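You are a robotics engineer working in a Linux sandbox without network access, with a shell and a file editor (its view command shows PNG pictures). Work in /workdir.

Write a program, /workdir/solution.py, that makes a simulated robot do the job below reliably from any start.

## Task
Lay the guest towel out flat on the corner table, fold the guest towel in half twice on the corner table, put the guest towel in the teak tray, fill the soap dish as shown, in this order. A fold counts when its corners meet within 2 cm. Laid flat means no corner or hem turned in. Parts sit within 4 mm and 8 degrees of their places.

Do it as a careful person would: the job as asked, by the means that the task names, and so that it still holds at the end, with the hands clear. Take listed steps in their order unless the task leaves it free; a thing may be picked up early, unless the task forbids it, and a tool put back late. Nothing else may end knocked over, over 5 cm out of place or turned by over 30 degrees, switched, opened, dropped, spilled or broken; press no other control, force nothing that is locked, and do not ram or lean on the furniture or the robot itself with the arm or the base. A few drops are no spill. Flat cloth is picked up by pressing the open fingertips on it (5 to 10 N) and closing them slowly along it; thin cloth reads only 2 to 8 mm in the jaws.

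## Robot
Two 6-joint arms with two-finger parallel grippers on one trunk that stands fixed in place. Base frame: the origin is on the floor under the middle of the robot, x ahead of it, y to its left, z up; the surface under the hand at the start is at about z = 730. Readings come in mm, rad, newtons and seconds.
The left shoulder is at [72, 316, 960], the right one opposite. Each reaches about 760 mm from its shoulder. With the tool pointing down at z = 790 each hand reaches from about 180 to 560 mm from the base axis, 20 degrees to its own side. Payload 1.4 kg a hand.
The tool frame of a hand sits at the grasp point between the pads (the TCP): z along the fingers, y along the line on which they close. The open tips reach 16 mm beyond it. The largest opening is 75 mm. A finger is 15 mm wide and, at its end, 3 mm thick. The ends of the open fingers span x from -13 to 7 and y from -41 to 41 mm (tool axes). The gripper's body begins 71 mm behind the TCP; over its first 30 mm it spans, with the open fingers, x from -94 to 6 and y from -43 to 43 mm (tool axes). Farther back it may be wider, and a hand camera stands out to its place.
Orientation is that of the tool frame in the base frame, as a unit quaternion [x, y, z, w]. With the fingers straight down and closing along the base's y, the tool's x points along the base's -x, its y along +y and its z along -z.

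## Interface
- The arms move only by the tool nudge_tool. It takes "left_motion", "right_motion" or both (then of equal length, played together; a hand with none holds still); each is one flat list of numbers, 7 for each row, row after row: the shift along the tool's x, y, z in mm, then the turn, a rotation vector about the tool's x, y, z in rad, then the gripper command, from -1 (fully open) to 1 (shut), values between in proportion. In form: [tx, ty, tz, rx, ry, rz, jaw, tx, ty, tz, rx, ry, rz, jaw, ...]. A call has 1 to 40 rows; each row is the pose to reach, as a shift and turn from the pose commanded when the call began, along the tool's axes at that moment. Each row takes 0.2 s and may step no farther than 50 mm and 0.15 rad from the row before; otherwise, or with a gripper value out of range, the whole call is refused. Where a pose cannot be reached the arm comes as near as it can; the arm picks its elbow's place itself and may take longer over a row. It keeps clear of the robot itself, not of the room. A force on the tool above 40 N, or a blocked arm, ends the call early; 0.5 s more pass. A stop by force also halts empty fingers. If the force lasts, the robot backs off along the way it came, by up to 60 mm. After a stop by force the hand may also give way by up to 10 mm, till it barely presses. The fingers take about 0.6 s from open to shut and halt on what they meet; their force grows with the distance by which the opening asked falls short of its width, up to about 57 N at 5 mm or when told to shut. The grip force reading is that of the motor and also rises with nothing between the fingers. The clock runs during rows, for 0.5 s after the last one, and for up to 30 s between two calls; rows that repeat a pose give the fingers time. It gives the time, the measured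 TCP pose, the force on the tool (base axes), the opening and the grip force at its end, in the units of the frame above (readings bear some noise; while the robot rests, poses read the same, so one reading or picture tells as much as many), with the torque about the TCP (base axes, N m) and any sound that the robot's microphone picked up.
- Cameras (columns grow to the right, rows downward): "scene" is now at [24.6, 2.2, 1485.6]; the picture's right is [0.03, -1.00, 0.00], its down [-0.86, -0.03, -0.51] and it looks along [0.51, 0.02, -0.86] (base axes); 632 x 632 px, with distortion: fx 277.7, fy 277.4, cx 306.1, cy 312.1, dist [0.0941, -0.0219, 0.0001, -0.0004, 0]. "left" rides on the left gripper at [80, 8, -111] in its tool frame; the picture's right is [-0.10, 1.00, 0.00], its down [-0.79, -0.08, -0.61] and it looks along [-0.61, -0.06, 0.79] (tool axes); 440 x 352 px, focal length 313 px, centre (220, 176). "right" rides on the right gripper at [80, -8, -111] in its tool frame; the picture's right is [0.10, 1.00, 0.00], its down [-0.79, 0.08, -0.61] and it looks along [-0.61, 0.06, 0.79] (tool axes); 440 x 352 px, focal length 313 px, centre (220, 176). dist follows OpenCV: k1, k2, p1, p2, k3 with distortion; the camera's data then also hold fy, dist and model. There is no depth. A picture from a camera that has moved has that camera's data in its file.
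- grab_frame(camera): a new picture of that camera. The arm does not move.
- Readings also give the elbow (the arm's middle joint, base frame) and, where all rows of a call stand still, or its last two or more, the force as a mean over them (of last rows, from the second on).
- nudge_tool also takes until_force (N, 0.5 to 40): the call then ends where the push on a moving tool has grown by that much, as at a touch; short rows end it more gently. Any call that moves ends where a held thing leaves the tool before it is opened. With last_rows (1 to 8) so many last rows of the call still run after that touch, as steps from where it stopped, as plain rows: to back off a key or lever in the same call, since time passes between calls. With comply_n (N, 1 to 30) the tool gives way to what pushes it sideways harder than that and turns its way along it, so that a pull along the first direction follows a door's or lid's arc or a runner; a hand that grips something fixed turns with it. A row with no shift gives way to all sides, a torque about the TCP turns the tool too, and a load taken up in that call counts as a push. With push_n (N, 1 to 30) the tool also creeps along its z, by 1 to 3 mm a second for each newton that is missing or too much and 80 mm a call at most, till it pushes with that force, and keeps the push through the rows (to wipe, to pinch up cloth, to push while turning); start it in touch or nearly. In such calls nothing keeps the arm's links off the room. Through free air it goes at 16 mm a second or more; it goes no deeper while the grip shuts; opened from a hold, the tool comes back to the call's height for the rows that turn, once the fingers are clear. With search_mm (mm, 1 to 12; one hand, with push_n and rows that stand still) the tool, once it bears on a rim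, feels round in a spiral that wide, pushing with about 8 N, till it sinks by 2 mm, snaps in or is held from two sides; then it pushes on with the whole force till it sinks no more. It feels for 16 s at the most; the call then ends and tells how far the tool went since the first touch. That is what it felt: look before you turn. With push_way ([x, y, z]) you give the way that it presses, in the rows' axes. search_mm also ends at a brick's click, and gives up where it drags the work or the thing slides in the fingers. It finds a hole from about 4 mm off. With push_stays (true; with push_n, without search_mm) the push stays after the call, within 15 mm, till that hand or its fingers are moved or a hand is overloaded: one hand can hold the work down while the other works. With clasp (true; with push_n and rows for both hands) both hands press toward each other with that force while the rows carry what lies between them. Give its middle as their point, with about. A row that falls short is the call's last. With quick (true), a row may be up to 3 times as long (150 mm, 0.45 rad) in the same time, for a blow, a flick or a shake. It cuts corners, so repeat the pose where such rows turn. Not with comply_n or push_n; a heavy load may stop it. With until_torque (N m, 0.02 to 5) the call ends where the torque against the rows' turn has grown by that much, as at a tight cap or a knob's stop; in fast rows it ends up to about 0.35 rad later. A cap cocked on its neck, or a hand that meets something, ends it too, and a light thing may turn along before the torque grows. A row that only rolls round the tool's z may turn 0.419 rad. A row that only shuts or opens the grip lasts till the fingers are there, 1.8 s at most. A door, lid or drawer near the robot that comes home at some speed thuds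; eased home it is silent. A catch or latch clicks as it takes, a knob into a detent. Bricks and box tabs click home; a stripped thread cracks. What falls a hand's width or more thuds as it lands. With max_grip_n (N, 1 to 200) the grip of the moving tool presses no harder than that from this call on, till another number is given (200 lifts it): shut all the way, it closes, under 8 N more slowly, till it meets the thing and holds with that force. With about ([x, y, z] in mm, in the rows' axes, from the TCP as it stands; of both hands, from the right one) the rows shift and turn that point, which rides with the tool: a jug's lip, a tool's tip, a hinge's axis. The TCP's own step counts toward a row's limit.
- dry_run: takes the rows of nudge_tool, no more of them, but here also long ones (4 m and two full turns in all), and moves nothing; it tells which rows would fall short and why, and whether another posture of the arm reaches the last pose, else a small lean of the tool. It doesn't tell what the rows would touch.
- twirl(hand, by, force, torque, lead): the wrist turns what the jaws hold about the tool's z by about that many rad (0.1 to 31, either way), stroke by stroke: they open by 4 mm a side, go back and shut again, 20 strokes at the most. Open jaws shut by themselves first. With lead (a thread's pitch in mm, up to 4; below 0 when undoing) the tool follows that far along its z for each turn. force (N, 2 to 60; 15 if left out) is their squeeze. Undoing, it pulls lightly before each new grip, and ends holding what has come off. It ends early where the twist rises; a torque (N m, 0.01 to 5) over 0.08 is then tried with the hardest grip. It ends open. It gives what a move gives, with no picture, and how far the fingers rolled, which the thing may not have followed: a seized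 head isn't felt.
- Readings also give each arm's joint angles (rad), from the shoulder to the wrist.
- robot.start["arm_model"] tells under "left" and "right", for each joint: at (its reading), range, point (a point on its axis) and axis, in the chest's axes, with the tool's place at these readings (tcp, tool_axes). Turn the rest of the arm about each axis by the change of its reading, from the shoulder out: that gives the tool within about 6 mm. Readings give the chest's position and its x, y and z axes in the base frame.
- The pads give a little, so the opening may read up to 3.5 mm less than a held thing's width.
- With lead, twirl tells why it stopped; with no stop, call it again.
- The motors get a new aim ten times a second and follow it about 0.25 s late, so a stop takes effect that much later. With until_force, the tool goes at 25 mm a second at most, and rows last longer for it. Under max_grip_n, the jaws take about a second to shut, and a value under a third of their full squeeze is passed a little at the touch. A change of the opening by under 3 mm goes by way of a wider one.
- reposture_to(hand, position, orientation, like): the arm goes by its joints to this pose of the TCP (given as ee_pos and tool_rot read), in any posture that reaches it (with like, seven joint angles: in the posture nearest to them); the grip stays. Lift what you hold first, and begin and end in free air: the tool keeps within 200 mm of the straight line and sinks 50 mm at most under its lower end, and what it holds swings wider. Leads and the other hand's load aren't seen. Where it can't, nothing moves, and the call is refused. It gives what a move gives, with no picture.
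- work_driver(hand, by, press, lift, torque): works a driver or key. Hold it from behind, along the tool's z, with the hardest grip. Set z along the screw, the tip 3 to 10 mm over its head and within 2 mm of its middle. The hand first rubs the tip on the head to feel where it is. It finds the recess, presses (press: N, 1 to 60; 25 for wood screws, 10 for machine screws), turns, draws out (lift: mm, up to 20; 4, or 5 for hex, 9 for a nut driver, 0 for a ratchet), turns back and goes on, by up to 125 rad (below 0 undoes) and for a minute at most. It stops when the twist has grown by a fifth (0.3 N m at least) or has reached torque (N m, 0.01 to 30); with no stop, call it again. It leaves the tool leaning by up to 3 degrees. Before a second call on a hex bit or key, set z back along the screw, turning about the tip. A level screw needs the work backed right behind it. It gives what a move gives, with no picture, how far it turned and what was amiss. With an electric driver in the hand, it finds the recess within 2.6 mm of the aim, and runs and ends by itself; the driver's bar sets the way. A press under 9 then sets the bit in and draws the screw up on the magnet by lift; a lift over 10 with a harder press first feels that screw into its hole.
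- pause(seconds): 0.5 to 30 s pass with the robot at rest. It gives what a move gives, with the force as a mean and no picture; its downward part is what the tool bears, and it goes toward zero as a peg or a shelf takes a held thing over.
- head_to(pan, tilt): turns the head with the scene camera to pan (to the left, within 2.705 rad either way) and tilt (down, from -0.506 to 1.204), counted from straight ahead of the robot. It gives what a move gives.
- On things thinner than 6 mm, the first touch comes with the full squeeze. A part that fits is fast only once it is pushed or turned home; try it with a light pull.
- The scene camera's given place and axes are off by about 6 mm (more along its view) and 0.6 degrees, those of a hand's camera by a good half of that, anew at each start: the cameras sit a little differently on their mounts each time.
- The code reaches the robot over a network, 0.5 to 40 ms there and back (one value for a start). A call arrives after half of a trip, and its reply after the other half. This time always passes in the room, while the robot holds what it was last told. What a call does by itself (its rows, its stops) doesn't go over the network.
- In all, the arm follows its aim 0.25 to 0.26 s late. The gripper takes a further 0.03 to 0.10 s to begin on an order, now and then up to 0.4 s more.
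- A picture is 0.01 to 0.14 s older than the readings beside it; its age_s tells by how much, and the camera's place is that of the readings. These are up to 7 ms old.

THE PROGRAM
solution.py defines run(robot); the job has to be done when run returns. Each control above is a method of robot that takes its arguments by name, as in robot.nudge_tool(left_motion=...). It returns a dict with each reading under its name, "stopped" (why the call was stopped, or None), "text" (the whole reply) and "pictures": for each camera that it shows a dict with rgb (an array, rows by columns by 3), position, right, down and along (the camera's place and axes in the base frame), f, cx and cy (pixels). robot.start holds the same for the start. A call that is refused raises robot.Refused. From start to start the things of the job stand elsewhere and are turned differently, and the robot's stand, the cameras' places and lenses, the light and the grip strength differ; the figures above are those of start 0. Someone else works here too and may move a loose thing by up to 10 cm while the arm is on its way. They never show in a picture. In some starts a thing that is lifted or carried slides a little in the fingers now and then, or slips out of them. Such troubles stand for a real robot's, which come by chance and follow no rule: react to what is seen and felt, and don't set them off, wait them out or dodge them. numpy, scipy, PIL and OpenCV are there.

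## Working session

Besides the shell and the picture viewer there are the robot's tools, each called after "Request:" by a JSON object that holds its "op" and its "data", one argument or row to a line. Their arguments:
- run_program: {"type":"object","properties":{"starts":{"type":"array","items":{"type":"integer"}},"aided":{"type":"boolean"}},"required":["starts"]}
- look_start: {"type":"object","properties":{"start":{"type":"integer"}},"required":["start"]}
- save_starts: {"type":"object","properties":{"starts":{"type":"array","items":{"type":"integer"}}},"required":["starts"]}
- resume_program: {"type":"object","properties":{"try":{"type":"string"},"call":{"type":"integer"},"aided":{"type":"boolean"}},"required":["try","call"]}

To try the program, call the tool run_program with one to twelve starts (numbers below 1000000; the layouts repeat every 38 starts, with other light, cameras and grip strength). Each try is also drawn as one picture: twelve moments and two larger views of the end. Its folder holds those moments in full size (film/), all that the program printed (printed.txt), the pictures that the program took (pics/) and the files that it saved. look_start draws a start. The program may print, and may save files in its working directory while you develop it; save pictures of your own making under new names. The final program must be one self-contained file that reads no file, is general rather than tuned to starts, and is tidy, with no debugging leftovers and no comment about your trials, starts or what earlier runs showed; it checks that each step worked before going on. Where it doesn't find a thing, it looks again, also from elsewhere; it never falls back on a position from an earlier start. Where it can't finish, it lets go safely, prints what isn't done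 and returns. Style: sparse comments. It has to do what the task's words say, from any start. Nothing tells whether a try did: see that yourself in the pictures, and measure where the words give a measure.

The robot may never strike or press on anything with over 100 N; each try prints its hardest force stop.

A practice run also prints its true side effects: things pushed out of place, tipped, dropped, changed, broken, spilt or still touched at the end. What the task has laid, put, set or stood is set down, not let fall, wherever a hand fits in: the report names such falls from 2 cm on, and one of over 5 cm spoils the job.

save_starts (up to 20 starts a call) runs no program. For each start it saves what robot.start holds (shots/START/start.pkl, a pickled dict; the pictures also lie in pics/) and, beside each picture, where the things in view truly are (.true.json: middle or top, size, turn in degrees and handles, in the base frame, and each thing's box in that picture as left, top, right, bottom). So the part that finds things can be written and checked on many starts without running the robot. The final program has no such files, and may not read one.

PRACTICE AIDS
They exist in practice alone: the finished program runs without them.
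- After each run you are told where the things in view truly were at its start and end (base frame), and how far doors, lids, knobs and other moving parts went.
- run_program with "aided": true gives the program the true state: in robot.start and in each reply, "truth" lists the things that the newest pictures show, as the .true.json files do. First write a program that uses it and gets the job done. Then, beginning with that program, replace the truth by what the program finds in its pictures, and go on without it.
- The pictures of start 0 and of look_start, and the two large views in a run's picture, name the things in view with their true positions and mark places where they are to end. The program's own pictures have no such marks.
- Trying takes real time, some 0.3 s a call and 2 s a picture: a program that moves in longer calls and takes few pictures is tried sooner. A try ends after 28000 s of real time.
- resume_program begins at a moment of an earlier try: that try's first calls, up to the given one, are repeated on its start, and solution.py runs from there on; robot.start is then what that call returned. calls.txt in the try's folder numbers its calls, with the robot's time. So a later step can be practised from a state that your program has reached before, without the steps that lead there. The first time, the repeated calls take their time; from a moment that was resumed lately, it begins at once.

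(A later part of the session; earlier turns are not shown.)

```bash
cd /workdir; cat src/h_fold.py src/i_main.py
```

```text
# ---------------------------------------------------------------- folding

PLEAT = 25.0
DRAG_LEAN = 0.8
TRAY_FLOOR = 6.0
# The least and greatest size of the towel after none, one and two folds.
FOLDED_SIZES = [((280, 480), (330, 530)), ((135, 480), (175, 522)), ((135, 222), (182, 268))]


class Folder(Towel):
    """Folds the flat towel and carries it to the tray."""

    def __init__(self, bench, site):
        super().__init__(bench, site)
        self.stage, self.sense = 0, 1

    def finish(self):
        """Goes on from the stage that the towel has reached."""
        steps = (self.lay_flat, self.fold_lengthwise, self.fold_across, self.put_in_tray)
        for step in steps[self.stage:]:
            step()
            self.stage += 1

    def folded(self, folds):
        """The Rect round the towel, if it has the shape that so many folds give."""
        box, dent = self.outline()
        size = np.sort(box.size)
        if dent > 25 + 4 * folds or (size != np.clip(size, *FOLDED_SIZES[folds])).any():
            self.stage = 0
            raise Trouble("the towel is out of shape")
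        return box

    def take_edge(self, edge):
        """Pinches both corners of an edge; gives for each hand its stance, its spot on the edge and its offset."""
        arms, spots, stances, offsets = self.arms, {}, {}, {}
        corners = {side: fit_corner(self.view, corner_at(edge, -SIGNS[side]), 24) for side in SIDES}
        insets = {side: np.array([-PLEAT - 6, 21 * SIGNS[side]]) @ edge.axes for side in SIDES}
        for side in SIDES:
            point = at_height(corners[side].tip + insets[side], PRESS_Z)
            stances[side], _ = arms.stance(side, point, edge.yaw + np.array([1, -1]) * np.pi / 2, cant=0)
        arms.travel({side: np.append(tips_at(corners[side].tip + insets[side], stances[side], 32), PINCH_OPENING) for side in SIDES})
        views = {side: self.bench.look(side) for side in SIDES}
        seen = {side: sure_corner(views[side], corners[side]) for side in SIDES}
        for side, met in self.press({side: tips_at(seen[side].tip + insets[side], stances[side]) for side in SIDES}, 2).items():
            tip = fit_corner(views[side], seen[side], 12, met[2]).tip
            spots[side] = np.array([-PLEAT, (met[:2] - tip) @ edge.axes[1]])
            offsets[side] = at_height(tip - corners[side].tip, met[2] - CLOTH_Z)
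        note('spots', spots, offsets)  #D
        self.gather(SIDES)
        self.check_hold(SIDES)

        def poses(hem, height, tips=None):
            tips = tips or {side: corner_at(hem, -SIGNS[side]).tip for side in SIDES}
            return {side: tips_at(tips[side] + spots[side] @ hem.axes + offsets[side][:2],
                                  stances[side] + make_pose((0, 0), 0, hem.yaw - edge.yaw), height + offsets[side][2]) for side in SIDES}

        return poses

    def follow(self, stops, **options):
        self.arms.move({side: [stop[side] for stop in stops] for side in stops[0]}, **{"speed": 20, **options})
        self.check_hold(stops[0])

    def fold_lengthwise(self):
        """Lifts the near edge, trails the far half out under it, and sets the corners on the lower ones."""
        arms, box = self.arms, self.folded(0)
        keep('flat', w=self)  #D
        edge = edge_of(Rect(box.centre, box.yaw, (TOWEL_WIDTH, TOWEL_LENGTH)), -1)
        poses = self.take_edge(edge)
        self.follow([poses(edge.moved(ahead), height) for ahead, height in ((-35, 85), (-25, 195), (30, 265))], speed=25, rest=3)
        self.follow([poses(edge.moved(ahead), height) for ahead, height in ((-60, 210), (-145, 140), (-158, 95))], rest=1)
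        view = self.bench.look()
        hem = fit_hem(view, edge, CLOTH_Z)
        lower = {side: sure_corner(view, corner_at(hem, -SIGNS[side]), 9).tip for side in SIDES}
        note('hem', edge.local(hem.centre), np.degrees(hem.yaw - edge.yaw), lower)  #D
        # The second fold starts from the left end if the right hand reaches that; its inner layer needs less length.
        self.sense = -1 if arms.slack("right", make_pose(lower["left"] - 60 * hem.axes[0], PRESS_Z, box.yaw))[0] > 5 else 1

        def over(inside, height):
            return poses(hem, height, {side: lower[side] + [PLEAT - inside, -5 * self.sense] @ hem.axes for side in SIDES})

        self.follow([over(125, 95), over(75, 75), over(35, 52), over(24, 34)], rest=1)
        arms.settle(over(24, 34), 2, 2)
        # Coming down backward keeps the corners from rolling under.
        arms.move({side: shifted(arms.aim[side], -5 * hem.axes[0], -24) for side in SIDES}, speed=9, rest=1)
        peek('down', ('scene',))  #D
        self.release(dict.fromkeys(SIDES, np.zeros(2)))

    def near_corner(self, view, end, layers):
        flank = -np.sign(end.axes[1] @ self.site.axes[0])
        return fit_corner(view, corner_at(end, flank), 21, stack_z(layers), 50)

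    def take_end(self, end, layers, aside):
        """Pleats one end against a fingertip that stands on the table, so that all layers are held; gives the pose."""
        arms, corner = self.arms, self.near_corner(self.view, end, layers)
        ahead = unit(end.centre - corner.tip) @ end.axes[1] * end.axes[1]
        opening = 2 * PLEAT + 3.5 * layers
        inset = aside * ahead - (opening / 2 - 4) * end.axes[0]
        stance, _ = arms.stance("right", at_height(corner.tip + inset, PRESS_Z), angle_of(ahead), cant=0)
        stance[4:] -= (3 * layers - 1) / opening * end.axes[0]
        arms.travel({"right": np.append(tips_at(corner.tip + inset - 35 * ahead, stance, 25 + LAYER * layers), opening)})
        seen = sure_corner(self.bench.look("right"), corner, z=stack_z(layers))
        note('end', seen.tip - corner.tip, seen.fit)  #D
        pose = tips_at(seen.tip + inset, stance, 1.5 * layers)
        arms.move({"right": shifted(pose, z=30)})
        met = self.press({"right": pose}, 1.5)["right"]
        self.gather(["right"])
        self.check_hold(["right"])
        return tips_at(met[:2], stance, met[2] - CLOTH_Z)

    def fold_across(self):
        """Turns one end of the strip over on to the other."""
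        pp('fold1')  #D
        arms, box, sense, aside = self.arms, self.folded(1), self.sense, 60
        keep('strip', w=self)  #D
        strip = Rect(box.centre, box.yaw + np.pi / 2, box.size[::-1])
        start, end = self.take_end(edge_of(strip, -sense), 2, aside), edge_of(strip, sense)

        def over(back, height, lean, nearer=0):
            stance = make_pose((0, 0), 0, start[3] + wrap(end.yaw - strip.yaw, np.pi), -lean * end.axes[0])
            return {"right": tips_at(end.world((33 * lean - 57 - back, sense * (end.size[1] / 2 - aside + nearer))), stance, height)}

        # The layers end level only if the hand leans back as it lets go; the strip is drawn to where it can.
        room = np.clip(205 + strip.gap(self.bench.find("tray")), 0, 300) * (sense > 0)
        drag, lean = next(((drag, lean) for lean in np.arange(DRAG_LEAN, 0, -0.05) for drag in np.linspace(0, room, 30)
                           if arms.slack("right", over(drag + 10, 22, lean)["right"])[0] > 0), (room, 0))
        note('drag', sense, drag, lean)  #D
        self.follow([{"right": shifted(start, ahead * end.axes[0], height)} for ahead, height in ((60, 90), (75 - drag, 135))], rest=1)
        expected = end.moved(-drag)  #D
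        if drag:
            self.view = self.bench.look()
            end = fit_hem(self.view, end.moved(20 - drag), stack_z(2))
        corner = self.near_corner(self.view, end, 2)
        note('end', expected.local(end.centre), np.degrees(end.yaw - expected.yaw), corner.tip)  #D
        self.follow([over(210, 150, 0.5 * lean), over(100, 100, 0.85 * lean), over(45, 60, lean, 28)], rest=1)
        seen = sure_corner(self.bench.look("right"), corner, 42, stack_z(2), 45)
        note('target', seen.tip - corner.tip, seen.fit)  #D
        end.centre += seen.tip - corner_at(end, sense).tip
        self.follow([over(35, 55, lean), over(0, 22, lean)], rest=1)
        arms.settle(over(0, 22, lean), 2, 2)
        peek('down', ['right']); note('K', *(tw() if _G['aided'] else []))  #D
        arms.move({"right": np.append(shifted(arms.aim["right"], -21 * end.axes[0], 30 * np.sin(lean)), 68)}, speed=12, rest=2)
        arms.move({"right": [shifted(arms.aim["right"], ahead * end.axes[0], rise) for ahead, rise in ((45, 15), (60, 70))]}, speed=15)

    def put_in_tray(self):
        """Lifts the folded towel by the end with the corners and trails it into the tray."""
        pp('fold2')  #D
        arms, box = self.arms, self.folded(2)
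        keep('q', w=self)  #D
        self.bench.refresh()
        tray = self.bench.sight_tray(self.site.yaw + self.sense * np.pi / 3)
        end = edge_of(Rect(box.centre, box.yaw + np.pi / 2, box.size[::-1]), self.sense)
        start = self.take_end(end, 4, 72)
        peek('held', ['right'])  #D
        inward = tray.axes[0]

        def over(back, height):
            xy = tray.centre + (back + 45 - TOWEL_LENGTH / 4) * inward
            heading = min(angle_of(inward) + self.sense * np.pi / 2, bearing("right", xy) + 1.9)
            return {"right": tips_at(xy, make_pose(xy, 0, heading, 0.25 * inward), TRAY_FLOOR + height)}

        lifted = [{"right": shifted(start, -back * end.axes[0], height)} for back, height in ((50, 90), (130, 245))]
        self.follow(lifted + [over(205, 240)], rest=3)
        self.follow([over(205 - gone, height + 16) for gone, height in trailing(185, 205)], speed=15, rest=1)
        peek('down', ['right'])  #D
        arms.move({"right": np.append(shifted(arms.aim["right"], -20 * inward), OPEN)}, speed=12, rest=1)
        peek('open', ['right'])  #D
        arms.move({"right": shifted(arms.aim["right"], z=50)}, speed=15)
        pp('tray')  #D
        if norm(self.folded(2).centre - self.bench.find("tray").centre) > 65:
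            self.stage = 0
            raise Trouble("the towel does not lie in the tray")

# ---------------------------------------------------------------- the job

TOWEL_TRIES = 8
TOWEL_TRIES = 2  #D


def run(robot):
    steps = ["lay the towel flat", "fold it once", "fold it again", "put it in the tray", "put the tray back", "fill the soap dish"]
    bench, towel, done = Bench(robot), None, 0
    try:
        bench.survey()
        bench.calibrate("left", "dish")
        bench.calibrate("right", "tray")
        towel = Folder(bench, choose_site(bench))
        persist(towel.finish, towel.put_down, TOWEL_TRIES)
        keep('tray', w=towel)  #D
        if _G['aided']: return  #D
        if bench.tray_home:
            bench.refresh()
            slide_tray(bench, bench.tray_home)
        done += 1
        fill_dish(bench)
    except (Trouble, robot.Refused) as trouble:
        print(f"Stopped, as {trouble}. Not done: {', '.join(steps[done + (towel.stage if towel else 0):])}.")
        bench.arms.grip(SIDES, OPEN)
    bench.arms.park()
```

```bash
cd /workdir; cat src/d_clothvision.py src/d_partvision.py src/e_bench.py
```

```text
# ---------------------------------------------------------------- seeing the towel

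CLOTH_Z = TABLE_Z + 3
LAYER = 5.0


class Corner:
    """A tip of the towel's outline; out is the heading in which it points."""

    def __init__(self, tip, out, spread=np.pi / 2, fit=0.0):
        self.tip, self.out, self.spread, self.fit = np.array(tip[:2], float), out, spread, fit

    @property
    def quality(self):
        """Near one for a true corner that lies flat."""
        return self.fit - 0.5 * abs(self.spread - np.pi / 2)


def stack_z(layers):
    return CLOTH_Z + (layers - 1) * LAYER / 2


def cloth_evidence(view):
    other = np.max([view.colours[name] for name in ("beige", "wood", "pink", "blue")], 0)
    return view.colours["teal"] - other


def fit_corner(view, guess, search=0, z=CLOTH_Z, length=70):
    """Fits a wedge to the cloth's border near a guessed corner."""
    evidence = cloth_evidence(view)

    def score(wedges, depths=(-4, -1.5, 1.5, 4)):
        wedges = np.asarray(wedges)[..., None, :]
        edge, along, depth = product([-1, 1], np.linspace(5, length, 14), depths).T
        heading = way(wedges[..., 2] + np.pi + edge * wedges[..., 3] / 2)
        points = wedges[..., :2] + heading * along[:, None] - across(heading) * (edge * depth)[:, None]
        return (view.read(evidence, at_height(points, z)) * np.sign(depth)).mean(-1)

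    offsets = np.arange(-search, search + 1, 3.0)
    trials = product(offsets, offsets, np.arange(-2, 3) * 0.1, [0]) + [*guess.tip, guess.out, guess.spread]
    best, fit = climb(score, trials[score(trials, (-7, -3, 3, 7)).argmax()], [2, 2, 0.05, 0.08])
    return Corner(best, best[2], best[3], fit)


def sure_corner(view, guess, search=33, z=CLOTH_Z, length=70):
    corner = fit_corner(view, guess, search, z, length)
    if corner.fit < 0.15:
        raise Trouble("the towel's corner is not where it was")
    return corner


def towel_outline(view, table):
    """Evenly spaced points round the towel, anticlockwise, with its white stripe filled in."""
    grid = Grid(table.grown(60), 2.0)
    teal = np.uint8(view.chart(view.colours["teal"], grid, CLOTH_Z) > 0.5)
    mask = cv2.morphologyEx(cv2.morphologyEx(teal, cv2.MORPH_OPEN, disc(1)), cv2.MORPH_CLOSE, disc(8))
    contours = cv2.findContours(mask, cv2.RETR_EXTERNAL, cv2.CHAIN_APPROX_NONE)[0]
    contour = max(contours, key=cv2.contourArea, default=None)
    if contour is None or cv2.contourArea(contour) < 500:
        raise Trouble("the towel is not in sight")
    points = ndimage.gaussian_filter1d(grid.xy(contour[::-1, 0]), 1, axis=0, mode="wrap")
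    run = np.cumsum(norm(points - np.roll(points, 1, 0)))
    marks = np.arange(0, run[-1], 2.0)
    return np.column_stack([np.interp(marks, run, axis, period=run[-1]) for axis in points.T])


def outline_shift(view, outline, spot):
    """How far the part of an outline round a spot is shifted in this view."""
    near = norm(outline - spot) < 120
    inward = 5 * across(unit(np.roll(outline, -3, 0) - np.roll(outline, 3, 0)))[near]
    shifts, evidence = product(*[np.arange(-36, 37, 3)] * 2), cloth_evidence(view)
    inner, outer = (view.read(evidence, at_height(outline[near] + shifts[:, None] + step, CLOTH_Z)) for step in (inward, -inward))
    return shifts[(inner - outer).sum(1).argmax()]


def find_corners(view, outline):
    """The tips of an outline, the most corner-like first."""
    before, after = unit(np.roll(outline, 20, 0) - outline), unit(np.roll(outline, -20, 0) - outline)
    spread = (angle_of(before) - angle_of(after)) % (2 * np.pi)
    tips = np.flatnonzero((spread == ndimage.minimum_filter1d(spread, 31, mode="wrap")) & (spread < 2.3))
    guesses = [Corner(outline[k], angle_of(-before[k] - after[k]), spread[k]) for k in tips]
    return sorted((fit_corner(view, guess, 3, length=48) for guess in guesses), key=lambda corner: -corner.quality)


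def stripe_slant(view, site):
    """Positive if the white stripe runs to the left as it runs away from the robot."""
    peaks = []
    for slant in (0.55, -0.55):
        teal = view.chart(view.colours["teal"], Grid(Rect(site.centre, site.yaw + slant, (440, 400)), 2.0), CLOTH_Z)
        line = np.minimum(teal[:-18], teal[18:]) - teal[9:-9]
        peaks.append(cv2.blur(line, (40, 3)).max())
    return peaks[0] - peaks[1]


def bounding_rect(outline, yaw):
    """The smallest Rect round an outline, turned as nearly as possible to that yaw."""
    centre, _, degrees = cv2.minAreaRect(np.float32(outline))
    rect = Rect(centre, yaw + wrap(np.radians(degrees) - yaw, np.pi / 2), (0, 0))
    return Rect(centre, rect.yaw, np.ptp(rect.local(outline), axis=0))


def edge_of(rect, end=1):
    """One end of a Rect, as a Rect of no depth whose first axis points outward."""
    return Rect(rect.world((end * rect.size[0] / 2, 0)), angle_of(end * rect.axes[0]), (0, rect.size[1]))


def corner_at(edge, flank):
    return Corner(edge.world((0, flank * edge.size[1] / 2)), edge.yaw + flank * np.pi / 4)


def fit_hem(view, guess, z):
    """Where the cloth ends, near a guessed edge."""
    evidence, half = cloth_evidence(view), guess.size[1] / 2
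    share, depth = product(np.linspace(0.05, 1, 12), [-7, -3, 3, 7]).T
    spots = np.vstack([np.column_stack(spot) * [1, flank] for flank in (1, -1)
                       for spot in ((-depth, share * (half - 8)), (-8 - 60 * share, half - depth))])

    def score(places):
        places = np.asarray(places)[..., None, :]
        out = way(guess.yaw + places[..., 2])
        points = guess.world(places[..., :2]) + out * spots[:, :1] + across(out) * spots[:, 1:]
        return (view.read(evidence, at_height(points, z)) * np.tile(np.sign(depth), 4)).mean(-1)

    trials = product(np.arange(-90, 51, 5), np.arange(-45, 46, 5), np.arange(-4, 5) * 0.05)
    best, _ = climb(score, trials[score(trials).argmax()], [2, 2, 0.02])
    return Rect(guess.world(best[:2]), guess.yaw + best[2], guess.size)


# ---------------------------------------------------------------- seeing with the hand cameras

FINGER_OUTLINE = np.array([(-25, 0.7, -25), (-5.5, 0.7, 16), (5.2, 0.7, 16), (5.2, 3.2, 16), (3.7, 8, -12), (3.5, 21, -40)])
BAR_ROUNDING = 5.0
MATTNESS = {"blue": 0.2, "wood": 0.5, "pink": 1.0}


def colour_of(name):
    return COLOURS[name.split()[-1]]


def place_of(rect):
    return make_pose(rect.centre, TABLE_Z, rect.yaw)


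def on_fingers(points, hand, gap):
    """Places in the room of points given on one finger, for both fingers."""
    return hand[:3] + (np.add(points, [0, gap / 2, 0]) * [[[1, 1, 1]], [[1, -1, 1]]]) @ frame(hand).T


class HandView(View):
    """A hand camera's picture, put right by what is known of the hand's tilt and the camera's mount."""

    def __init__(self, picture, hand, as_read, gap, mount):
        turn = frame(hand) @ frame(as_read).T
        axes = {key: turn @ picture[key] for key in ("right", "down", "along")}
        eye = hand[:3] + turn @ (picture["position"] - hand[:3]) + mount @ list(axes.values())
        super().__init__({**picture, **axes, "position": eye})
        self.hand, self.gap = hand, gap
        tip, root = FINGER_OUTLINE[:5], [*FINGER_OUTLINE[[0, 4]], (4, 33, -62), (-70, 0, -62), (4, 0, -75)]
        palm = on_fingers(product([-94, 6], [-90, 90], [-68, -90]), hand, 0)[0]
        for hull in (*on_fingers(tip, hand, gap), *on_fingers(root, hand, gap), palm):
            self.hide(hull)

    def hide(self, hull):
        self.clear *= 1 - cv2.dilate(self.cover(hull), disc(4))


def find_mount(views):
    """The shift of a hand camera, along its own axes, that puts the fingers where it sees them."""
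    outline = np.linspace(FINGER_OUTLINE[:-1], FINGER_OUTLINE[1:], 9, axis=1)[:, 1:-1].reshape(-1, 3)
    inward = np.repeat([(0, 1, 0), (0, 1, 0), (-0.8, 0, -0.6), (0, -1, 0), (0, -1, 0)], 7, 0)

    def score(shifts, depth):
        total = 0
        for view in views:
            shift = (np.asarray(shifts) @ view.axes.T)[..., None, None, :]
            inner, outer = (view.read(view.rgb, on_fingers(outline + sign * depth * inward, view.hand, view.gap) - shift)
                            for sign in (1, -1))
            total = total + np.tanh((outer.max(-1) - inner.max(-1)) / 150).mean((-1, -2))
        return total

    trials = product(*[np.arange(-8, 9, 1.0)] * 2, np.arange(-12, 13, 4.0))
    return climb(lambda shift: score(shift, 0.5), trials[score(trials, 1.2).argmax()], [0.5, 0.5, 2])[0]


def edge_points(name, places, eye, count):
    """Points along a part's edges, their inward ways and their weights; a place is the pose of its foot."""
    places, radius, mattness = np.asarray(places), BAR_ROUNDING * name.endswith("bar"), MATTNESS[colour_of(name)]
    half = np.array(SIZES[name]) / 2 - radius
    face, level, along = product(range(4), [1, -1], np.linspace(-0.9, 0.9, count)).T
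    outward, axes = way(face * np.pi / 2), np.swapaxes(frame(places) @ DOWN, -1, -2)
    local = at_height((outward + across(outward) * along[:, None]) * half[:2], radius + half[2] * (1 + level))
    points = places[..., None, :3] + local @ axes
    facing = ramp(((eye - points) * (at_height(outward, 0.0) @ axes)).sum(-1), 0, 4)
    normal = unit(np.cross(at_height(across(outward), 0.0) @ axes, eye - points))
    weights = np.where(level > 0, 1 - facing * mattness, facing * mattness)
    return points + normal * radius, -normal, weights


def step_across(view, image, points, inward):
    """The change of an image across edge points, and whether those are in clear sight."""
    clear = view.read(view.clear, points + inward) * view.read(view.clear, points - inward) > 0.99
    return view.read(image, points + inward) - view.read(image, points - inward), clear


def edge_score(view, name, places, depth, count):
    points, inward, weights = edge_points(name, places, view.eye, count)
    inward *= depth * max(SIZES[name][0] / 150, 1)
    tint, clear = step_across(view, view.tints[colour_of(name)], points, inward)
    contrast = ramp(norm(step_across(view, view.rgb, points, inward)[0]), 5, 45)
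    return ((tint + contrast * ramp(tint, 0, 0.1)) * weights * clear).sum(-1) / (2 * (weights * clear).sum(-1) + 0.6 * count)


def snap_to_edges(view, name, place, guess, doubt):
    pixel = norm(place[:3] - view.eye) / view.focal[0]
    tint, plain = view.tints[colour_of(name)], view.rgb / 255
    for image, reach in ((tint, 7), (tint, 4), (plain, 2), (plain, 2)):
        points, inward, weights = edge_points(name, place, view.eye, 20)
        depths = pixel * np.linspace(-reach, reach, 41)[:, None]
        step, clear = step_across(view, image, points + depths[..., None] * inward, pixel * inward)
        step = ndimage.gaussian_filter1d(step if image is tint else norm(step), 10 / reach, axis=0, mode="nearest")
        best = step.argmax(0)
        weights = weights * clear.all(0) * (best % 40 > 0) * ramp(step.max(0), 0.03, 0.15)
        edges = points + depths[best] * inward

        def misses(trial):
            moved, normal, _ = edge_points(name, trial, view.eye, 20)
            miss = ((moved - edges) * normal).sum(1) / (0.2 * reach * pixel)
            return np.append(weights * np.sign(miss) * np.sqrt(np.log1p(miss ** 2)), (trial - guess) / doubt)

        place = least_squares(misses, place, x_scale=[1, 1, 1, 0.02, 0.02, 0.02], ftol=1e-4).x
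    return place


def fit_part(view, name, guess, doubt):
    """The place where the part's edges show best, and how well (up to one); doubt is in (xy, z, yaw, lean)."""
    def span(limit, step):
        return np.arange(-(limit // step), limit // step + 1) * step

    def best_near(place, offsets, turns, depth):
        trials = place + product(offsets, offsets, [0], turns, [0], [0])
        return trials[edge_score(view, name, trials, depth, 5).argmax()]

    rough = best_near(guess, span(doubt[0], 3), span(doubt[2], 0.06), 4)
    sight = view.eye - rough[:3] - UP * SIZES[name][2]
    starts = [best_near(shifted(rough, rise * sight[:2] / sight[2], rise), span(min(doubt[0], 12), 1.5),
                        span(min(doubt[2], 0.065), 0.03), 2) for rise in span(doubt[1], 10)]
    places = [snap_to_edges(view, name, start, guess, np.repeat(doubt, [2, 1, 1, 2])) for start in starts + [guess]]
    fits = edge_score(view, name, places, 1.0, 12)
    return places[fits.argmax()], fits.max()


# ---------------------------------------------------------------- the workplace

CLEARANCE = 32.0


class Bench:
    """The robot together with what it has seen of the table."""

    def __init__(self, robot):
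        self.robot, self.arms = robot, Arms(robot)
        self.table = self.card = self.tray_home = None
        self.things, self.stacked, self.reserved = {}, [], []
        self.mounts = {side: np.zeros(3) for side in SIDES}

    def shoot(self, side):
        hand = self.arms.pose(side)
        return self.robot.grab_frame(camera=side)["pictures"][side], hand, self.arms.as_read(side, hand), self.arms.gap(side)

    def look(self, camera="scene"):
        if camera in SIDES:
            return HandView(*self.shoot(camera), self.mounts[camera])
        return View(self.robot.grab_frame(camera=camera)["pictures"][camera])

    def views(self):
        """Pictures of the table: first as the head stands, then with it turned to either side."""
        pan, tilt = self.robot.start["head pan, tilt"]
        self.arms.park()
        yield self.look()
        for turn in (0.35, -0.35):
            self.robot.head_to(pan=pan + turn, tilt=tilt)
            view = self.look()
            self.robot.head_to(pan=pan, tilt=tilt)
            yield view

    def find(self, name):
        if name not in self.things:
            raise Trouble(f"the {name} is not in sight")
        return self.things[name]

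    def shoot_at(self, side, name, heading):
        length = SIZES[name][0]
        pose = make_pose(self.find(name).centre - 0.38 * length * way(heading), TABLE_Z + 45 + 0.5 * length, heading)
        ahead = bearing(side, pose)
        pose[3] = ahead + np.clip(wrap(heading - ahead), -1.8, 1.8)
        self.arms.travel({side: np.append(pose, OPEN)})
        return self.shoot(side)

    def sight_tray(self, heading):
        """The tray in the right hand's own reckoning."""
        view = HandView(*self.shoot_at("right", "tray", heading), self.mounts["right"])
        place, fit = fit_part(view, "tray", place_of(self.find("tray")), (42, 10, 0.12, 0.02))
        note('tray seen', place[:3] - place_of(self.find("tray"))[:3], fit)  #D
        if fit < 0.25:
            raise Trouble("the tray is not where it was")
        return Rect(place, self.table.yaw + wrap(place[3] - self.table.yaw, np.pi), SIZES["tray"])

    def calibrate(self, side, name):
        """Learns the camera's mount from the fingers, and the hand's tilt from a thing that stands level."""
        arms = self.arms
        for _ in range(3):
            rect = self.find(name)
            shots = [self.shoot_at(side, name, bearing(side, rect.centre) + turn) for turn in (-0.7, 0, 0.7)]
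            self.mounts[side] = find_mount([HandView(*shot, np.zeros(3)) for shot in shots])
            tilts = []
            for shot in shots:
                view = HandView(*shot, self.mounts[side])
                place, fit = fit_part(view, name, place_of(rect), (42, 20, 0.18, 0.08))
                note('calib', side, self.mounts[side], fit, place[:3] - [*rect.centre, TABLE_Z], np.degrees(Rect((0, 0), bearing(side, view.hand), (0, 0)).local(-place[4:])))  #D
                if fit > 0.35:
                    tilts.append(Rect((0, 0), bearing(side, view.hand), (0, 0)).local(-place[4:]))
            if len(tilts) > 1:
                return arms.add_tilt(side, np.median(tilts, 0))
            self.refresh()
        raise Trouble(f"the {name} is not in sight")

    def survey(self):
        for view in self.views():
            self.table = find_table(view)
            self.card = self.table and find_card(view, self.table)
            if self.card:
                break
        else:
            raise Trouble("the table is not in sight")
        table, card, (depth, length) = self.table, self.card, TABLE_SIZE
        walls = [Rect(table.world((depth / 2 + 200, 0)), table.yaw, (400, 3000)),
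                 Rect(table.world((0, -length / 2 - 200)), table.yaw, (3000, 400))]
        self.arms.obstacles += [(wall, 0, 2500) for wall in walls] + [(walls[1].grown(200), 1380, 2500)]
        for up in np.linspace(0, CARD_HEIGHT, 5, endpoint=False):
            slab = Rect(card.world((up * CARD_SLOPE + 60, 0)), card.yaw, (120, CARD_WIDTH + 20))
            self.arms.obstacles.append((slab, TABLE_Z, TABLE_Z + up + CARD_HEIGHT / 5))
        self.arms.swing["right"] = np.clip((table.corners()[:, 1].min() + 560) / 350, -1.1, 0)
        self.refresh()

    def refresh(self):
        """Parks the hands and finds the things anew."""
        self.things = {}
        for view in self.views():
            self.things = max(self.things, find_things(view, self.table, self.card, self.stacked), key=len)
            if len(self.things) + len(self.stacked) == len(COLOURS):
                break


def choose_site(bench):
    """The patch of table for the flat towel that is easiest to reach and to clear."""
    table, things = bench.table, bench.things

    def cost(site):
        corners = site.corners()
        behind_plate = np.maximum(corners[:, 0] - PLATE_FRONT - 55, np.abs(corners[:, 1]) - PLATE_SIDE - 130)
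        margins = [-table.distance(corners).max() - 22, behind_plate.min(), site.gap(bench.card) - 25,
                   site.gap(bench.find("dish")) - CLEARANCE]
        reaches = np.array([norm(corners[0] - BASES["left"]), norm(corners[1] - BASES["right"])])
        gaps = np.array([site.gap(rect) for rect in things.values()])
        return (-0.5 * np.minimum(margins, 0).sum() + (np.maximum(reaches - 500, 0) ** 2).sum() / 8000
                + (gaps < CLEARANCE).sum() + ramp(gaps, 80, CLEARANCE).sum() + reaches.sum() / 1000)

    spots = table.world(product(np.arange(-125, -50, 5), np.arange(-40, 101, 5)))
    return min((Rect(spot, table.yaw, (TOWEL_WIDTH, TOWEL_LENGTH)) for spot in spots), key=cost)


def tray_berth(bench, site):
    """The place nearest to the tray's own that leaves the site free."""
    table, tray = bench.table, bench.find("tray")
    skew = wrap(table.yaw - tray.yaw, np.pi)
    for share in (0, 0.5, 1):
        for shift in np.arange(0, 400, 5):
            berth = Rect(tray.centre - shift * table.axes[1], tray.yaw + share * skew, tray.size)
            if table.local(berth.corners())[:, 1].min() < 25 - TABLE_SIZE[1] / 2:
                break
            if site.gap(berth) > CLEARANCE + 45:
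                return berth
    return berth


def slide_tray(bench, goal):
    """Slides the tray by its left rim."""
    arms = bench.arms

    def miss():
        tray = bench.find("tray")
        return np.append(goal.centre - tray.centre, wrap(goal.yaw - tray.yaw, np.pi))

    def slide():
        tray = bench.sight_tray(bearing("right", bench.find("tray").centre))
        track = [Rect(place, place[2], tray.size) for place in [*tray.centre, tray.yaw] + np.linspace(0, miss(), 3)]
        rims = [rect.world((0, tray.size[1] / 2 - 2)) for rect in track]
        grasp, cost = arms.stance("right", at_height(rims[0], TABLE_Z + SIZES["tray"][2]), tray.yaw + np.array([0, np.pi]), cant=0.25)
        if np.isinf(cost):
            raise Trouble("the tray is out of reach")
        arms.travel({"right": np.append(shifted(grasp, z=35), 32)})
        arms.settle({"right": shifted(grasp, z=25)}, 2, 2)
        arms.move({"right": shifted(arms.aim["right"], z=-25)}, speed=15, rest=1)
        peek('rim', ['right'])  #D
        arms.grip(["right"], SHUT, speed=14)
        if arms.gap("right") > 1:
            bench.tray_home = bench.tray_home or bench.find("tray")
            arms.move({"right": [make_pose(rim, grasp[2] + 2, grasp[3] + rect.yaw - tray.yaw, grasp[4:])
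                                 for rim, rect in zip(rims[1:], track[1:])]}, speed=12, rest=1)
        arms.grip(["right"], 32, rest=1)
        bench.refresh()
        note('tray off', miss())  #D
        if norm(miss()[:2]) > 22 or abs(miss()[2]) > 0.17:
            raise Trouble("the tray did not slide to its place")

    persist(slide, bench.refresh, 4)
```

```bash
cd /workdir; cat src/f_parts.py; cat dev/tail.py; cat dev/build.sh; cat dev/x26.py
```

```text
# ---------------------------------------------------------------- the soap set

SEATS = {"drainer": 5.0, "bar": 19.0, "lid": 17.0}
GRIP_HEIGHTS = {"drainer": 11.0, "bar": 9.0, "lid": 36.0}
GRIP_WIDTHS = {"drainer": 56.0, "bar": 40.0, "lid": 20.0}
TOPS = {"tray": 40.0, "dish": 40.0, "lid": 53.0, "drainer": 22.0, "bar": 21.0}
HOVER = 24.0


def vantages(view, name, place):
    """Shifts of the hand, rated by their shortness and by how they show both long and short edges of a thing."""
    shifts = product(*[np.arange(-90, 91, 15)] * 2, [0], [0], [0], [0])
    points, _, weights = edge_points(name, place - shifts, view.eye, 10)
    shown = (view.read(view.clear, points) * weights).reshape(-1, 2, 2, 20).sum((1, 3))
    return shifts, np.minimum(shown, 6).prod(1) - norm(shifts) / 12


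class Part:
    """One part of the soap set, moved by the left hand; a place is the pose of a thing's foot."""

    def __init__(self, bench, name):
        self.bench, self.arms, self.name = bench, bench.arms, name
        self.opening = min(GRIP_WIDTHS[name] + 22, OPEN)
        self.offset, self.turn, self.lean = np.zeros(3), 0.0, 0.0
        self.skew = np.zeros(2)

    def hand_at(self, place, above=0):
        heading = place[3] + self.turn
        pose = make_pose(place, place[2] + above, heading, self.lean * way(heading))
        pose[:3] += rot_z(heading) @ self.offset
        pose[3] = bearing("left", pose) + wrap(heading - bearing("left", pose))
        return pose

    def choose_grip(self, *places):
        """Finds a grip that suits all places; gives them, each turned the way round that it is to be met, and the cost."""
        options = []
        for turn, lean in product(np.arange(8 if self.name == "lid" else 1) * np.pi / 8, np.arange(-0.5, 0.71, 0.05)):
            self.turn, self.lean = turn, lean
            self.offset = np.array([0, 0, GRIP_HEIGHTS[self.name] + 7]) - (TIP - 7) * np.array([np.sin(lean), 0, -np.cos(lean)])
            cost, chosen = abs(lean) + 0.1 * abs(turn - np.pi / 2) * (self.name == "lid"), []
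            for place in places:
                ways = [place, place + make_pose((0, 0), 0, np.pi)]
                slack = np.min([self.arms.slack("left", [self.hand_at(one, above) for one in ways]) for above in (-5, 45)], 0)
                cost += 0.02 * max(15 - slack.max(), 0) + 0.08 * max(3 - slack.max(), 0)
                chosen.append(ways[slack.argmax()])
            options.append((cost, turn, lean, self.offset, chosen))
        cost, self.turn, self.lean, self.offset, chosen = min(options, key=lambda option: option[0])
        note('grip', self.name, cost, np.degrees(self.turn), self.lean)  #D
        return *chosen, cost

    def view_of(self, place):
        """Looks at a place from the posture in which it is to be met."""
        pose = self.hand_at(place, 10 - GRIP_HEIGHTS[self.name])
        pose[:3] += frame(pose) @ (15, 0, -60)
        self.arms.travel({"left": np.append(pose, OPEN)})
        return self.bench.look("left")

    def locate(self, view, name, place, doubt=(42, 20, 0.25, 0.02), least=0.28):
        """Finds a thing in the hand's own reckoning."""
        found, fit = fit_part(view, name, place, doubt)
        note('locate', name, found[:3] - place[:3], np.degrees(found[3:] - place[3:]), fit)  #D
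        if fit < least:
            raise Trouble(f"the {name} is not where it was")
        return found

    def is_held(self):
        return self.arms.aim["left"][6] == SHUT and abs(self.arms.gap("left") - GRIP_WIDTHS[self.name]) < 7

    def look_past(self):
        """Notes where the part is in the fingers, and gives the view of what lies round it."""
        if not self.is_held():
            raise Trouble(f"the {self.name} is not in the fingers")
        view, size = self.bench.look("left"), SIZES[self.name]
        hand = view.hand
        guess = np.append(hand[:3] - rot_z(hand[3]) @ self.offset, [hand[3] - self.turn, 0, 0])
        place = self.locate(view, self.name, guess, (12, 1, 0.13, 0.05))
        if norm(place[4:]) > 0.16:
            raise Trouble(f"the {self.name} has tipped in the fingers")
        self.offset, self.turn = rot_z(-hand[3]) @ (hand - place)[:3], hand[3] - place[3]
        view.hide(box_points(Rect(place, place[3], size), size[2]) + UP * (place[2] - TABLE_Z))
        return view

    def pick(self, place):
        arms = self.arms
        arms.grip(["left"], self.opening)
        for above in (HOVER - 4, HOVER - 14, 0):
            arms.settle({"left": self.hand_at(place, above)}, 1.5, 1 + (above == 0))
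        arms.grip(["left"], SHUT, speed=OPEN, rest=3, max_grip_n=30)
        self.offset[2] = arms.pose("left")[2] - place[2]
        arms.move({"left": shifted(arms.aim["left"], z=40)}, speed=12, rest=1)
        self.look_past()

    def fetch(self, place):
        found = self.locate(self.view_of(place), self.name, place)
        self.skew = found[:2] - place[:2]
        self.arms.move({"left": self.hand_at(found, HOVER + 4)}, speed=20, rest=1)
        self.pick(self.locate(self.bench.look("left"), self.name, found, (9, 4, 0.07, 0.02), 0.42))

    def carry(self, place):
        """Takes the part over a place, no higher than the things on its way call for."""
        path = np.linspace(self.arms.aim["left"][:2], place[:2], 12)
        tops = [TOPS[name] for name, rect in self.bench.things.items() if name != self.name and rect.distance(path).min() < 100]
        goal = self.hand_at(place, max(tops, default=12) + 18)
        self.arms.travel({"left": goal}, speed=20, safe=goal[2])

    def lower(self, seat):
        """Lowers the part until it bears; gives how far it stays above its seat."""
        arms, limit = self.arms, 16
        for _ in range(16):
            miss = seat - arms.pose("left")
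            height, miss[2] = -miss[2], -5
            arms.move({"left": arms.aim["left"][:6] + np.clip(miss, -6, 6) * [1, 1, 1, 0.5, 0, 0]})
            above, force = arms.pose("left")[2] - seat[2], arms.reading["left_ft_force"][2]
            if height - above > 3.5:
                limit = force + 4
            if force > limit or above < -12:
                break
        note('down', arms.pose('left')[:2] - seat[:2], above, 'true', '')  #D
        return above

    def let_go(self):
        arms = self.arms
        arms.move({"left": arms.deeper("left", -max(arms.reading["left_ft_force"][2] - 1, 0) * arms.give("left"))})
        arms.grip(["left"], self.opening, speed=OPEN, rest=2, max_grip_n=200)
        arms.move({"left": shifted(arms.aim["left"], z=50)}, speed=15)

    def free_spot(self):
        """The nearest place with room all round at which the part is easy to take again."""
        bench, here = self.bench, self.arms.aim["left"]
        others = [rect for name, rect in bench.things.items() if name != self.name] + [bench.card] + bench.reserved
        spots = [Rect(bench.table.world(spot[:2]), bench.table.yaw + spot[2] - self.turn, SIZES[self.name])
                 for spot in product(np.arange(-260, 150, 20), np.arange(0, 540, 20), [-np.pi / 2, 0, np.pi / 2])]
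        slacks = self.arms.slack("left", [self.hand_at(place_of(spot), -10) for spot in spots])

        def cost(spot, slack):
            margins = [spot.gap(other) - 50 for other in others]
            margins += [-2 * (bench.table.distance(spot.corners()).max() + 20), 3 * (slack - 5),
                        0.5 * (spot.centre[0] - 290), 0.5 * (470 - norm(spot.centre - BASES["left"]))]
            return norm(spot.centre - here[:2]) - (np.minimum(margins, 0) ** 3).sum() / 20

        return shifted(place_of(spots[np.argmin(list(map(cost, spots, slacks)))]), self.skew)

    def put_down(self):
        """Empties the hand on a free spot."""
        if self.is_held():
            spot = self.free_spot()
            self.carry(spot)
            self.lower(self.hand_at(spot))
        self.let_go()
        self.bench.refresh()

    def set_aside(self):
        start, _ = self.choose_grip(place_of(self.bench.find(self.name)))
        self.fetch(start)
        self.put_down()

    def confirm_dish(self, dish):
        """Makes sure that the dish still stands under the held part, which may hide it."""
        arms, view, over = self.arms, self.look_past(), self.arms.aim["left"][:6]
        shifts, merits = vantages(view, "dish", dish)
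        shift = shifts[np.argmax(merits + np.minimum(arms.slack("left", over + shifts), 0))]
        note('vantage', shift[:2], merits.max())  #D
        if shift.any():
            arms.move({"left": [shifted(over, z=12), shifted(over + shift, z=12)]}, speed=15, rest=1)
            view = self.look_past()
            arms.move({"left": shifted(over, z=12)}, speed=15)
        return self.locate(view, "dish", dish, (12, 0.5, 0.07, 0.01))

    def line_up(self, dish):
        """Brings the held part right over the dish; gives the hand's pose once it is seated."""
        for _ in range(4):
            self.arms.settle({"left": self.hand_at(dish, SEATS[self.name] + HOVER)}, 0.8, 4)
            view = self.look_past()
            seen, fit = fit_part(view, "dish", dish, (6, 0.5, 0.03, 0.01))
            note('dish', seen[:3] - dish[:3], fit, 'true', rel(self.name))  #D
            dish = seen if fit > 0.35 else dish
            seat = self.hand_at(dish, SEATS[self.name])
            note('miss', (seat - view.hand)[:2], np.degrees(seat - view.hand)[3])  #D
            if norm(seat[:2] - view.hand[:2]) < 1.3:
                break
        return seat

    def check_seat(self, dish):
        """Looks whether the part sits in its place, and takes it up again if not."""
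        shape = "seated " + self.name
        rise = SIZES[self.name][2] - SIZES[shape][2]
        view = self.view_of(shifted(dish, z=SEATS[self.name]))
        if self.name != "lid":
            dish = fit_part(view, "dish", dish, (24, 2, 0.07, 0.02))[0]
        seat = shifted(dish, z=SEATS[self.name] + rise)
        # The rounded bar does not show its height; it is judged by its place alone.
        doubt, leeway = ((42, 0.3, 0.25, 0.005), 4.5) if self.name == "bar" else ((42, 9, 0.25, 0.1), 8)
        found = self.locate(view, shape, seat, doubt)
        off = found - seat
        note('SEAT', off[:3], np.degrees(off[3:]), 'true', rel(self.name))  #D
        if norm(off[:2]) > leeway or off[2] > 5.5 or abs(off[3]) > 0.1 or norm(off[4:]) > 0.095:
            self.pick(shifted(found, z=2 - rise))
            raise Trouble(f"the {self.name} does not sit in its place")

    def stack(self):
        """Puts the part into or on to the dish."""
        bench = self.bench
        if "dish" not in bench.things:
            self.set_aside()
        if self.name not in bench.things:
            return self.check_seat(self.choose_grip(place_of(bench.find("dish")))[0])
        for last in (False, True):
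            start, dish, cost = self.choose_grip(place_of(bench.find(self.name)), place_of(bench.find("dish")))
            if cost < 0.45 or last:
                break
            self.set_aside()
        dish = self.locate(self.view_of(dish), "dish", dish)
        self.fetch(start)
        self.carry(dish)
        dish = self.confirm_dish(dish)
        for dither in (0, 0, 1.5, -1.5, 0):
            seat = self.line_up(dish)
            if self.lower(shifted(seat, dither * way(seat[3]))) < 5.5:
                break
        self.let_go()
        self.check_seat(dish)


def fill_dish(bench):
    bench.reserved = []
    for name in SEATS:
        part = Part(bench, name)
        bench.refresh()
        persist(part.stack, part.put_down, 5)
        bench.stacked.append(name)
        print(name, rel(name))  #D




# ================================================================ development only
import pickle as _pk, time as _tm, traceback as _tb
np.set_printoptions(precision=1, suppress=True, linewidth=200)
_G = {'truth': {}, 'n': 0, 'calls': 0, 't': 0}
def _w(*a):
    with open('log.txt', 'a') as f: print(*[round(float(x), 2) if isinstance(x, (float, np.floating)) else x for x in a], file=f)
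def note(*a): _w('#', *a)
def tw():
    t = _G['truth'].get('guest towel')
    return t and np.array(t['own_corners'])
def peek(name, cams=('scene',)):
    if not _G['aided']: return
    for c in cams: _G['robot'].grab_frame(camera=c, _name=name)
def keep(name, **state):
    for v in state.values(): pass
    _w('@ keep', name, 'call', _G['calls'])
    _pk.dump((_G['calls'], _freeze(state)), open('keep_%s%d.pkl' % (name, _G['calls']), 'wb'))
def _freeze(o):
    if isinstance(o, _Proxy): return ('__robot',)
    if isinstance(o, View): return None
    if isinstance(o, dict): return {k: _freeze(v) for k, v in o.items()}
    if isinstance(o, (list, tuple)): return type(o)(_freeze(v) for v in o)
    if hasattr(o, '__dict__') and type(o).__name__ in globals(): return ('__obj', type(o).__name__, id(o), _freeze(o.__dict__))
    return o
def _thaw(o, seen):
    if isinstance(o, tuple) and len(o) and isinstance(o[0], str) and o[0] == '__robot': return _G['robot']
    if isinstance(o, tuple) and len(o) and isinstance(o[0], str) and o[0] == '__obj':
        if o[2] not in seen:
            seen[o[2]] = object.__new__(globals()[o[1]]); seen[o[2]].__dict__.update(_thaw(o[3], seen))
        return seen[o[2]]
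    if isinstance(o, dict): return {k: _thaw(v, seen) for k, v in o.items()}
    if isinstance(o, (list, tuple)): return type(o)(_thaw(v, seen) for v in o)
    return o
def restore():
    S = [(n, _thaw(s, {})) for n, s in map(_pk.loads, KEPT)]
    _G['calls'], s = min(S, key=lambda o: abs([v for v in o[1].values() if hasattr(v, 'arms')][0].arms.reading['time_s'] - _G['robot'].start['time_s'])); return s
class _Proxy:
    def __init__(s, r): s._r = r; s.start = r.start; s.Refused = r.Refused; s._see(r.start)
    def _see(s, r): _G['truth'].update({t['name']: t for t in r.get('truth') or []})
    def __getattr__(s, name):
        def call(_name='', **kw):
            t0 = _tm.time(); r = getattr(s._r, name)(**kw); s._see(r); _G['calls'] += 1
            if name == 'grab_frame':
                _G['n'] += 1; c = kw['camera']; fn = 'p%03d_%s%s' % (_G['n'], c[0], _name and '_' + _name)
                p = dict(r['pictures'][c]); p['rgb'] = cv2.imencode('.png', p['rgb'])[1]
                _pk.dump((p, r.get('truth'), _G.get('last')), open(fn + '.pkl', 'wb'))
                t = [t for t in r.get('truth') or [] if t['name'] == 'guest towel']
                _w('%d pic' % _G['calls'], fn, *([str(np.array(t[0]['own_corners']).astype(int).tolist()).replace(' ', ''), t[0]['lies_open'], t[0]['top_z']] if t and c == 'scene' else []))
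            else:
                _G['last'] = {k: v for k, v in r.items() if k not in ('pictures', 'text', 'truth')}; _G['t'] = r['time_s']
                o = ['%d t%.0f' % (_G['calls'], r['time_s']), '' if name == 'nudge_tool' else name]
                for h in SIDES:
                    if h + '_motion' in kw or kw.get('hand') == h:
                        p = pose_of(h, r[h + '_ee_pos'], Rotation.from_quat(r[h + '_tool_rot']).as_matrix())
                        o += [h[0], 'n%d' % (len(kw.get(h + '_motion', [])) // 7), p[:3], np.degrees(p[3:]).round().astype(int), 'F', np.round(r[h + '_ft_force']).astype(int), 'g', r[h + '_finger_gap']]
                odd = [l for l in r['text'].split('\n') if not l.startswith(('time_s', 'left_', 'right_', 'chest', 'head', 'left joints allow', 'right joints allow', 'hardest', 'stops so'))]
                _w(*o, *(['!!', r['stopped'], odd] if odd or r['stopped'] else []))
            return r
        return call
_main = globals().get('experiment') or run
def run(robot):
    _G['aided'] = 'truth' in robot.start; _G['robot'] = _Proxy(robot); t0 = _tm.time()
    try: _main(_G['robot'])
    except Exception:
        _w(_tb.format_exc()); print(_tb.format_exc().split("\n")[-2][-90:])
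    print('calls', _G['calls'], 'sim', _G['t'], 'real', int(_tm.time() - t0))
def pairs(t=''):
    K = tw()
    if K is not None: note('PAIRS', t, '3-0', K[3]-K[0], '2-1', K[2]-K[1], '1-0', K[1]-K[0], 'max', int(norm(K[:,None]-K).max()))
def pp(t, look=1):
    if not _G['aided']: return
    if look: peek(t)
    K=tw(); print(t,*['%d%d%s'%(i,j,str((K[i]-K[j]).astype(int).tolist()).replace(' ','')) for i,j in ((1,0),(2,3),(3,0),(2,1)) if norm(K[i]-K[j])<130])
NM={'drainer':'soap drainer','bar':'soap bar','lid':'dish lid','dish':'soap dish'}
def rel(n):
    if not _G['aided']: return ''
    a,d=_G['truth'][NM[n]],_G['truth']['soap dish']
    return '%d,%d z%d y%d t%d'%(a['centre'][0]-d['centre'][0],a['centre'][1]-d['centre'][1],a['foot_top_z'][0]-730,wrap(a['yaw']-d['yaw'],180),a['tilt'])
#!/bin/bash
# build.sh [experiment.py|-] [kept.pkl ...]
cd /workdir
x=$1; shift
{ cat src/[a-z]_*.py; [ -n "$x" ] && [ "$x" != - ] && cat dev/$x; [ -n "$1" ] && python3 -c "import sys;print('KEPT=%r'%[open(p,'rb').read() for p in sys.argv[1:]])" "$@"; cat dev/tail.py; } > solution.py
python3 -m py_compile solution.py && echo built
def experiment(robot):
    w=restore()['w']; w.__class__=Folder; box,_=w.outline()
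    if box.size[0]>250: w.fold_lengthwise(); w.outline(); pp('strip',0); keep('strip',w=w)
    if box.size[1]>400: w.fold_across(); w.outline(); pp('q'); keep('q',w=w)
    w.put_in_tray(); w.arms.park(); pp('t')
```

```bash
cd /workdir; ls runs | tail -12; for s in 2 10 16 17; do echo == $s; grep -n -A14 "^# end \[" runs/078_start$s/log.txt | tail -16 | cut -c1-170; ls runs/078_start$s/keep*; done
```

```text
072_start7
073_start7
074_start7
075_start7
076_start7
077_start7
078_start10
078_start16
078_start17
078_start2
078_start21
078_start31
== 2
--
179:# end [ 7.8 13.8] 0.41
180-135 t278  r n2 [ 309.6 -421.7  785.8] [-2 -1 10] F [-2  2  1] g 63.7
181-136 t279  r n2 [ 308.8 -420.6  773.9] [-2 -1 10] F [0 0 1] g 63.7
182-137 t280  r n1 [ 307.9 -419.6  769.8] [-2 -2 11] F [-1  1  1] g 63.7
183-138 t281  r n3 [ 308.2 -420.2  760.3] [-2 -1 10] F [0 0 8] g 63.5
184-139 t288  r n7 [ 308.1 -418.7  759.3] [-3 -1 11] F [1 0 5] g 12.0
185-140 t289  r n2 [ 304.4 -417.5  787.8] [-3 -2 11] F [-5  3  1] g 12.0
186-141 pic p041_r_held
187-142 t297  r n36 [ 534.5 -597.8  992.7] [-90  29 -11] F [-1  0 -2] g 10.6
188-143 t302  r n25 [ 338.3 -596.7  777.8] [-92  14  -3] F [1 0 1] g 10.3
189-144 pic p042_r_down
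190-145 t305  r n8 [ 312.3 -592.1  768.8] [-92  13  -2] F [ 0 -1  0] g 74.5
191-146 pic p043_r_open
192-147 t306  r n4 [ 310.9 -592.   818.5] [-92  13  -2] F [ 1  0 -3] g 74.5
193-148 pic p044_s_tray [[289,-534,742],[297,-557,739],[328,-550,744],[284,-548,754]] 0.26 773.0
runs/078_start2/keep_flat88.pkl
runs/078_start2/keep_q129.pkl
runs/078_start2/keep_strip109.pkl
runs/078_start2/keep_tray150.pkl
== 10
--
334:# end [21. -8.] 0.55
335-258 t477  r n2 [310.9 -77.6 785.9] [ -2  -5 -12] F [-4 -3  1] g 64.4
336-259 t478  r n2 [312.2 -77.  772.5] [ -2  -5 -13] F [-1  0  0] g 64.4
337-260 t479  r n1 [313.  -76.8 771.7] [ -2  -4 -13] F [-1  1  0] g 64.4
338-261 t479  r n1 [311.4 -77.6 769.6] [ -2  -4 -13] F [ 3  3 -1] g 64.4
339-262 t480  r n3 [312.1 -78.5 755.8] [ -2  -4 -12] F [1 1 4] g 64.4
340-263 t481  r n1 [312.1 -78.1 755.4] [ -2  -4 -12] F [4 4 7] g 64.4
341-264 t484  r n7 [308.2 -88.7 762.7] [ -1  -5 -15] F [1 0 9] g 11.2
342-265 t485  r n3 [309.1 -87.  787.7] [ -2  -5 -14] F [ 2  1 -2] g 10.8
343-266 pic p063_r_held
344-267 t493  r n36 [ 547.4 -501.5  990.4] [85 14 -3] F [ 7 -3  1] g 10.0
345-268 t499  r n25 [ 352.1 -498.9  774.9] [76 11  3] F [1 1 0] g 9.6
346-269 pic p064_r_down
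347-270 t501  r n8 [ 329.2 -497.4  770.2] [75 11  3] F [2 0 0] g 74.4
348-271 pic p065_r_open
runs/078_start10/keep_flat204.pkl
runs/078_start10/keep_q252.pkl
runs/078_start10/keep_strip228.pkl
runs/078_start10/keep_tray275.pkl
== 16
--
239:# end [-14.2   9.2] 0.58
240-185 t315  r n1 [406.3  62.7 786.9] [ 0  5 -2] F [-8 -9  1] g 63.6
241-186 t316  r n2 [405.9  59.  769.8] [ 0  4 -2] F [0 2 0] g 63.6
242-187 t317  r n1 [406.5  60.9 767.9] [-1  4 -1] F [-3 -2 -1] g 63.6
243-188 t318  r n1 [406.2  61.4 771.6] [-1  5  0] F [ 8  8 -1] g 63.6
244-189 t319  r n4 [405.3  61.  757.7] [-1  6  1] F [6 6 7] g 63.6
245-190 t320  r n1 [404.6  61.  757.5] [-1  6  1] F [-4 -4  8] g 63.6
246-191 t322  r n7 [403.7  55.2 759.7] [0 5 0] F [-1 -1  6] g 9.4
247-192 t323  r n3 [400.9  51.5 781.6] [ 0  4 -1] F [ 1  1 -3] g 8.8
248-193 pic p049_r_held
249-194 t330  r n34 [ 618.1 -337.9  991.9] [90 25  0] F [-4  0 -2] g 7.8
250-195 t336  r n25 [ 424.4 -341.8  777.9] [91 19  0] F [0 1 2] g 7.8
251-196 pic p050_r_down
252-197 t338  r n8 [ 398.5 -343.   770.5] [92 17  0] F [ 1  0 -1] g 74.7
253-198 pic p051_r_open
runs/078_start16/keep_flat134.pkl
runs/078_start16/keep_q179.pkl
runs/078_start16/keep_strip156.pkl
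runs/078_start16/keep_tray202.pkl
== 17
--
187:# end [ 0.  -3.2] 0.63
188-142 t283  r n1 [300.7  51.7 785.5] [  0  -1 -10] F [-2 -4  1] g 64.0
189-143 t285  r n3 [305.6  46.9 773.6] [  0   0 -10] F [-1 -1  0] g 64.0
190-144 t285  r n1 [304.2  44.7 769.1] [  0  -1 -11] F [ 0 -2  1] g 64.0
191-145 t286  r n1 [302.8  45.8 767.7] [  0  -1 -11] F [1 1 0] g 64.0
192-146 t287  r n3 [304.   44.7 755.4] [ 0  0 -9] F [5 6 4] g 64.0
193-147 t288  r n2 [303.   45.3 754.2] [ 0  0 -9] F [4 5 8] g 64.0
194-148 t292  r n7 [297.7  33.9 760. ] [  1   0 -11] F [ 0 -2  7] g 12.7
195-149 t293  r n3 [299.3  35.7 785.1] [  0  -1 -11] F [ 4  4 -2] g 12.4
196-150 pic p042_r_held
197-151 t300  r n34 [ 550.3 -341.6  990.8] [91 13  1] F [-4  0 -3] g 11.6
198-152 t306  r n25 [ 346.9 -350.2  771.9] [91 14  1] F [-1  0  3] g 11.6
199-153 pic p043_r_down
200-154 t308  r n8 [ 328.6 -350.3  769.3] [93 13  1] F [1 0 0] g 75.1
201-155 pic p044_r_open
runs/078_start17/keep_flat90.pkl
runs/078_start17/keep_q136.pkl
runs/078_start17/keep_strip113.pkl
runs/078_start17/keep_tray159.pkl
```

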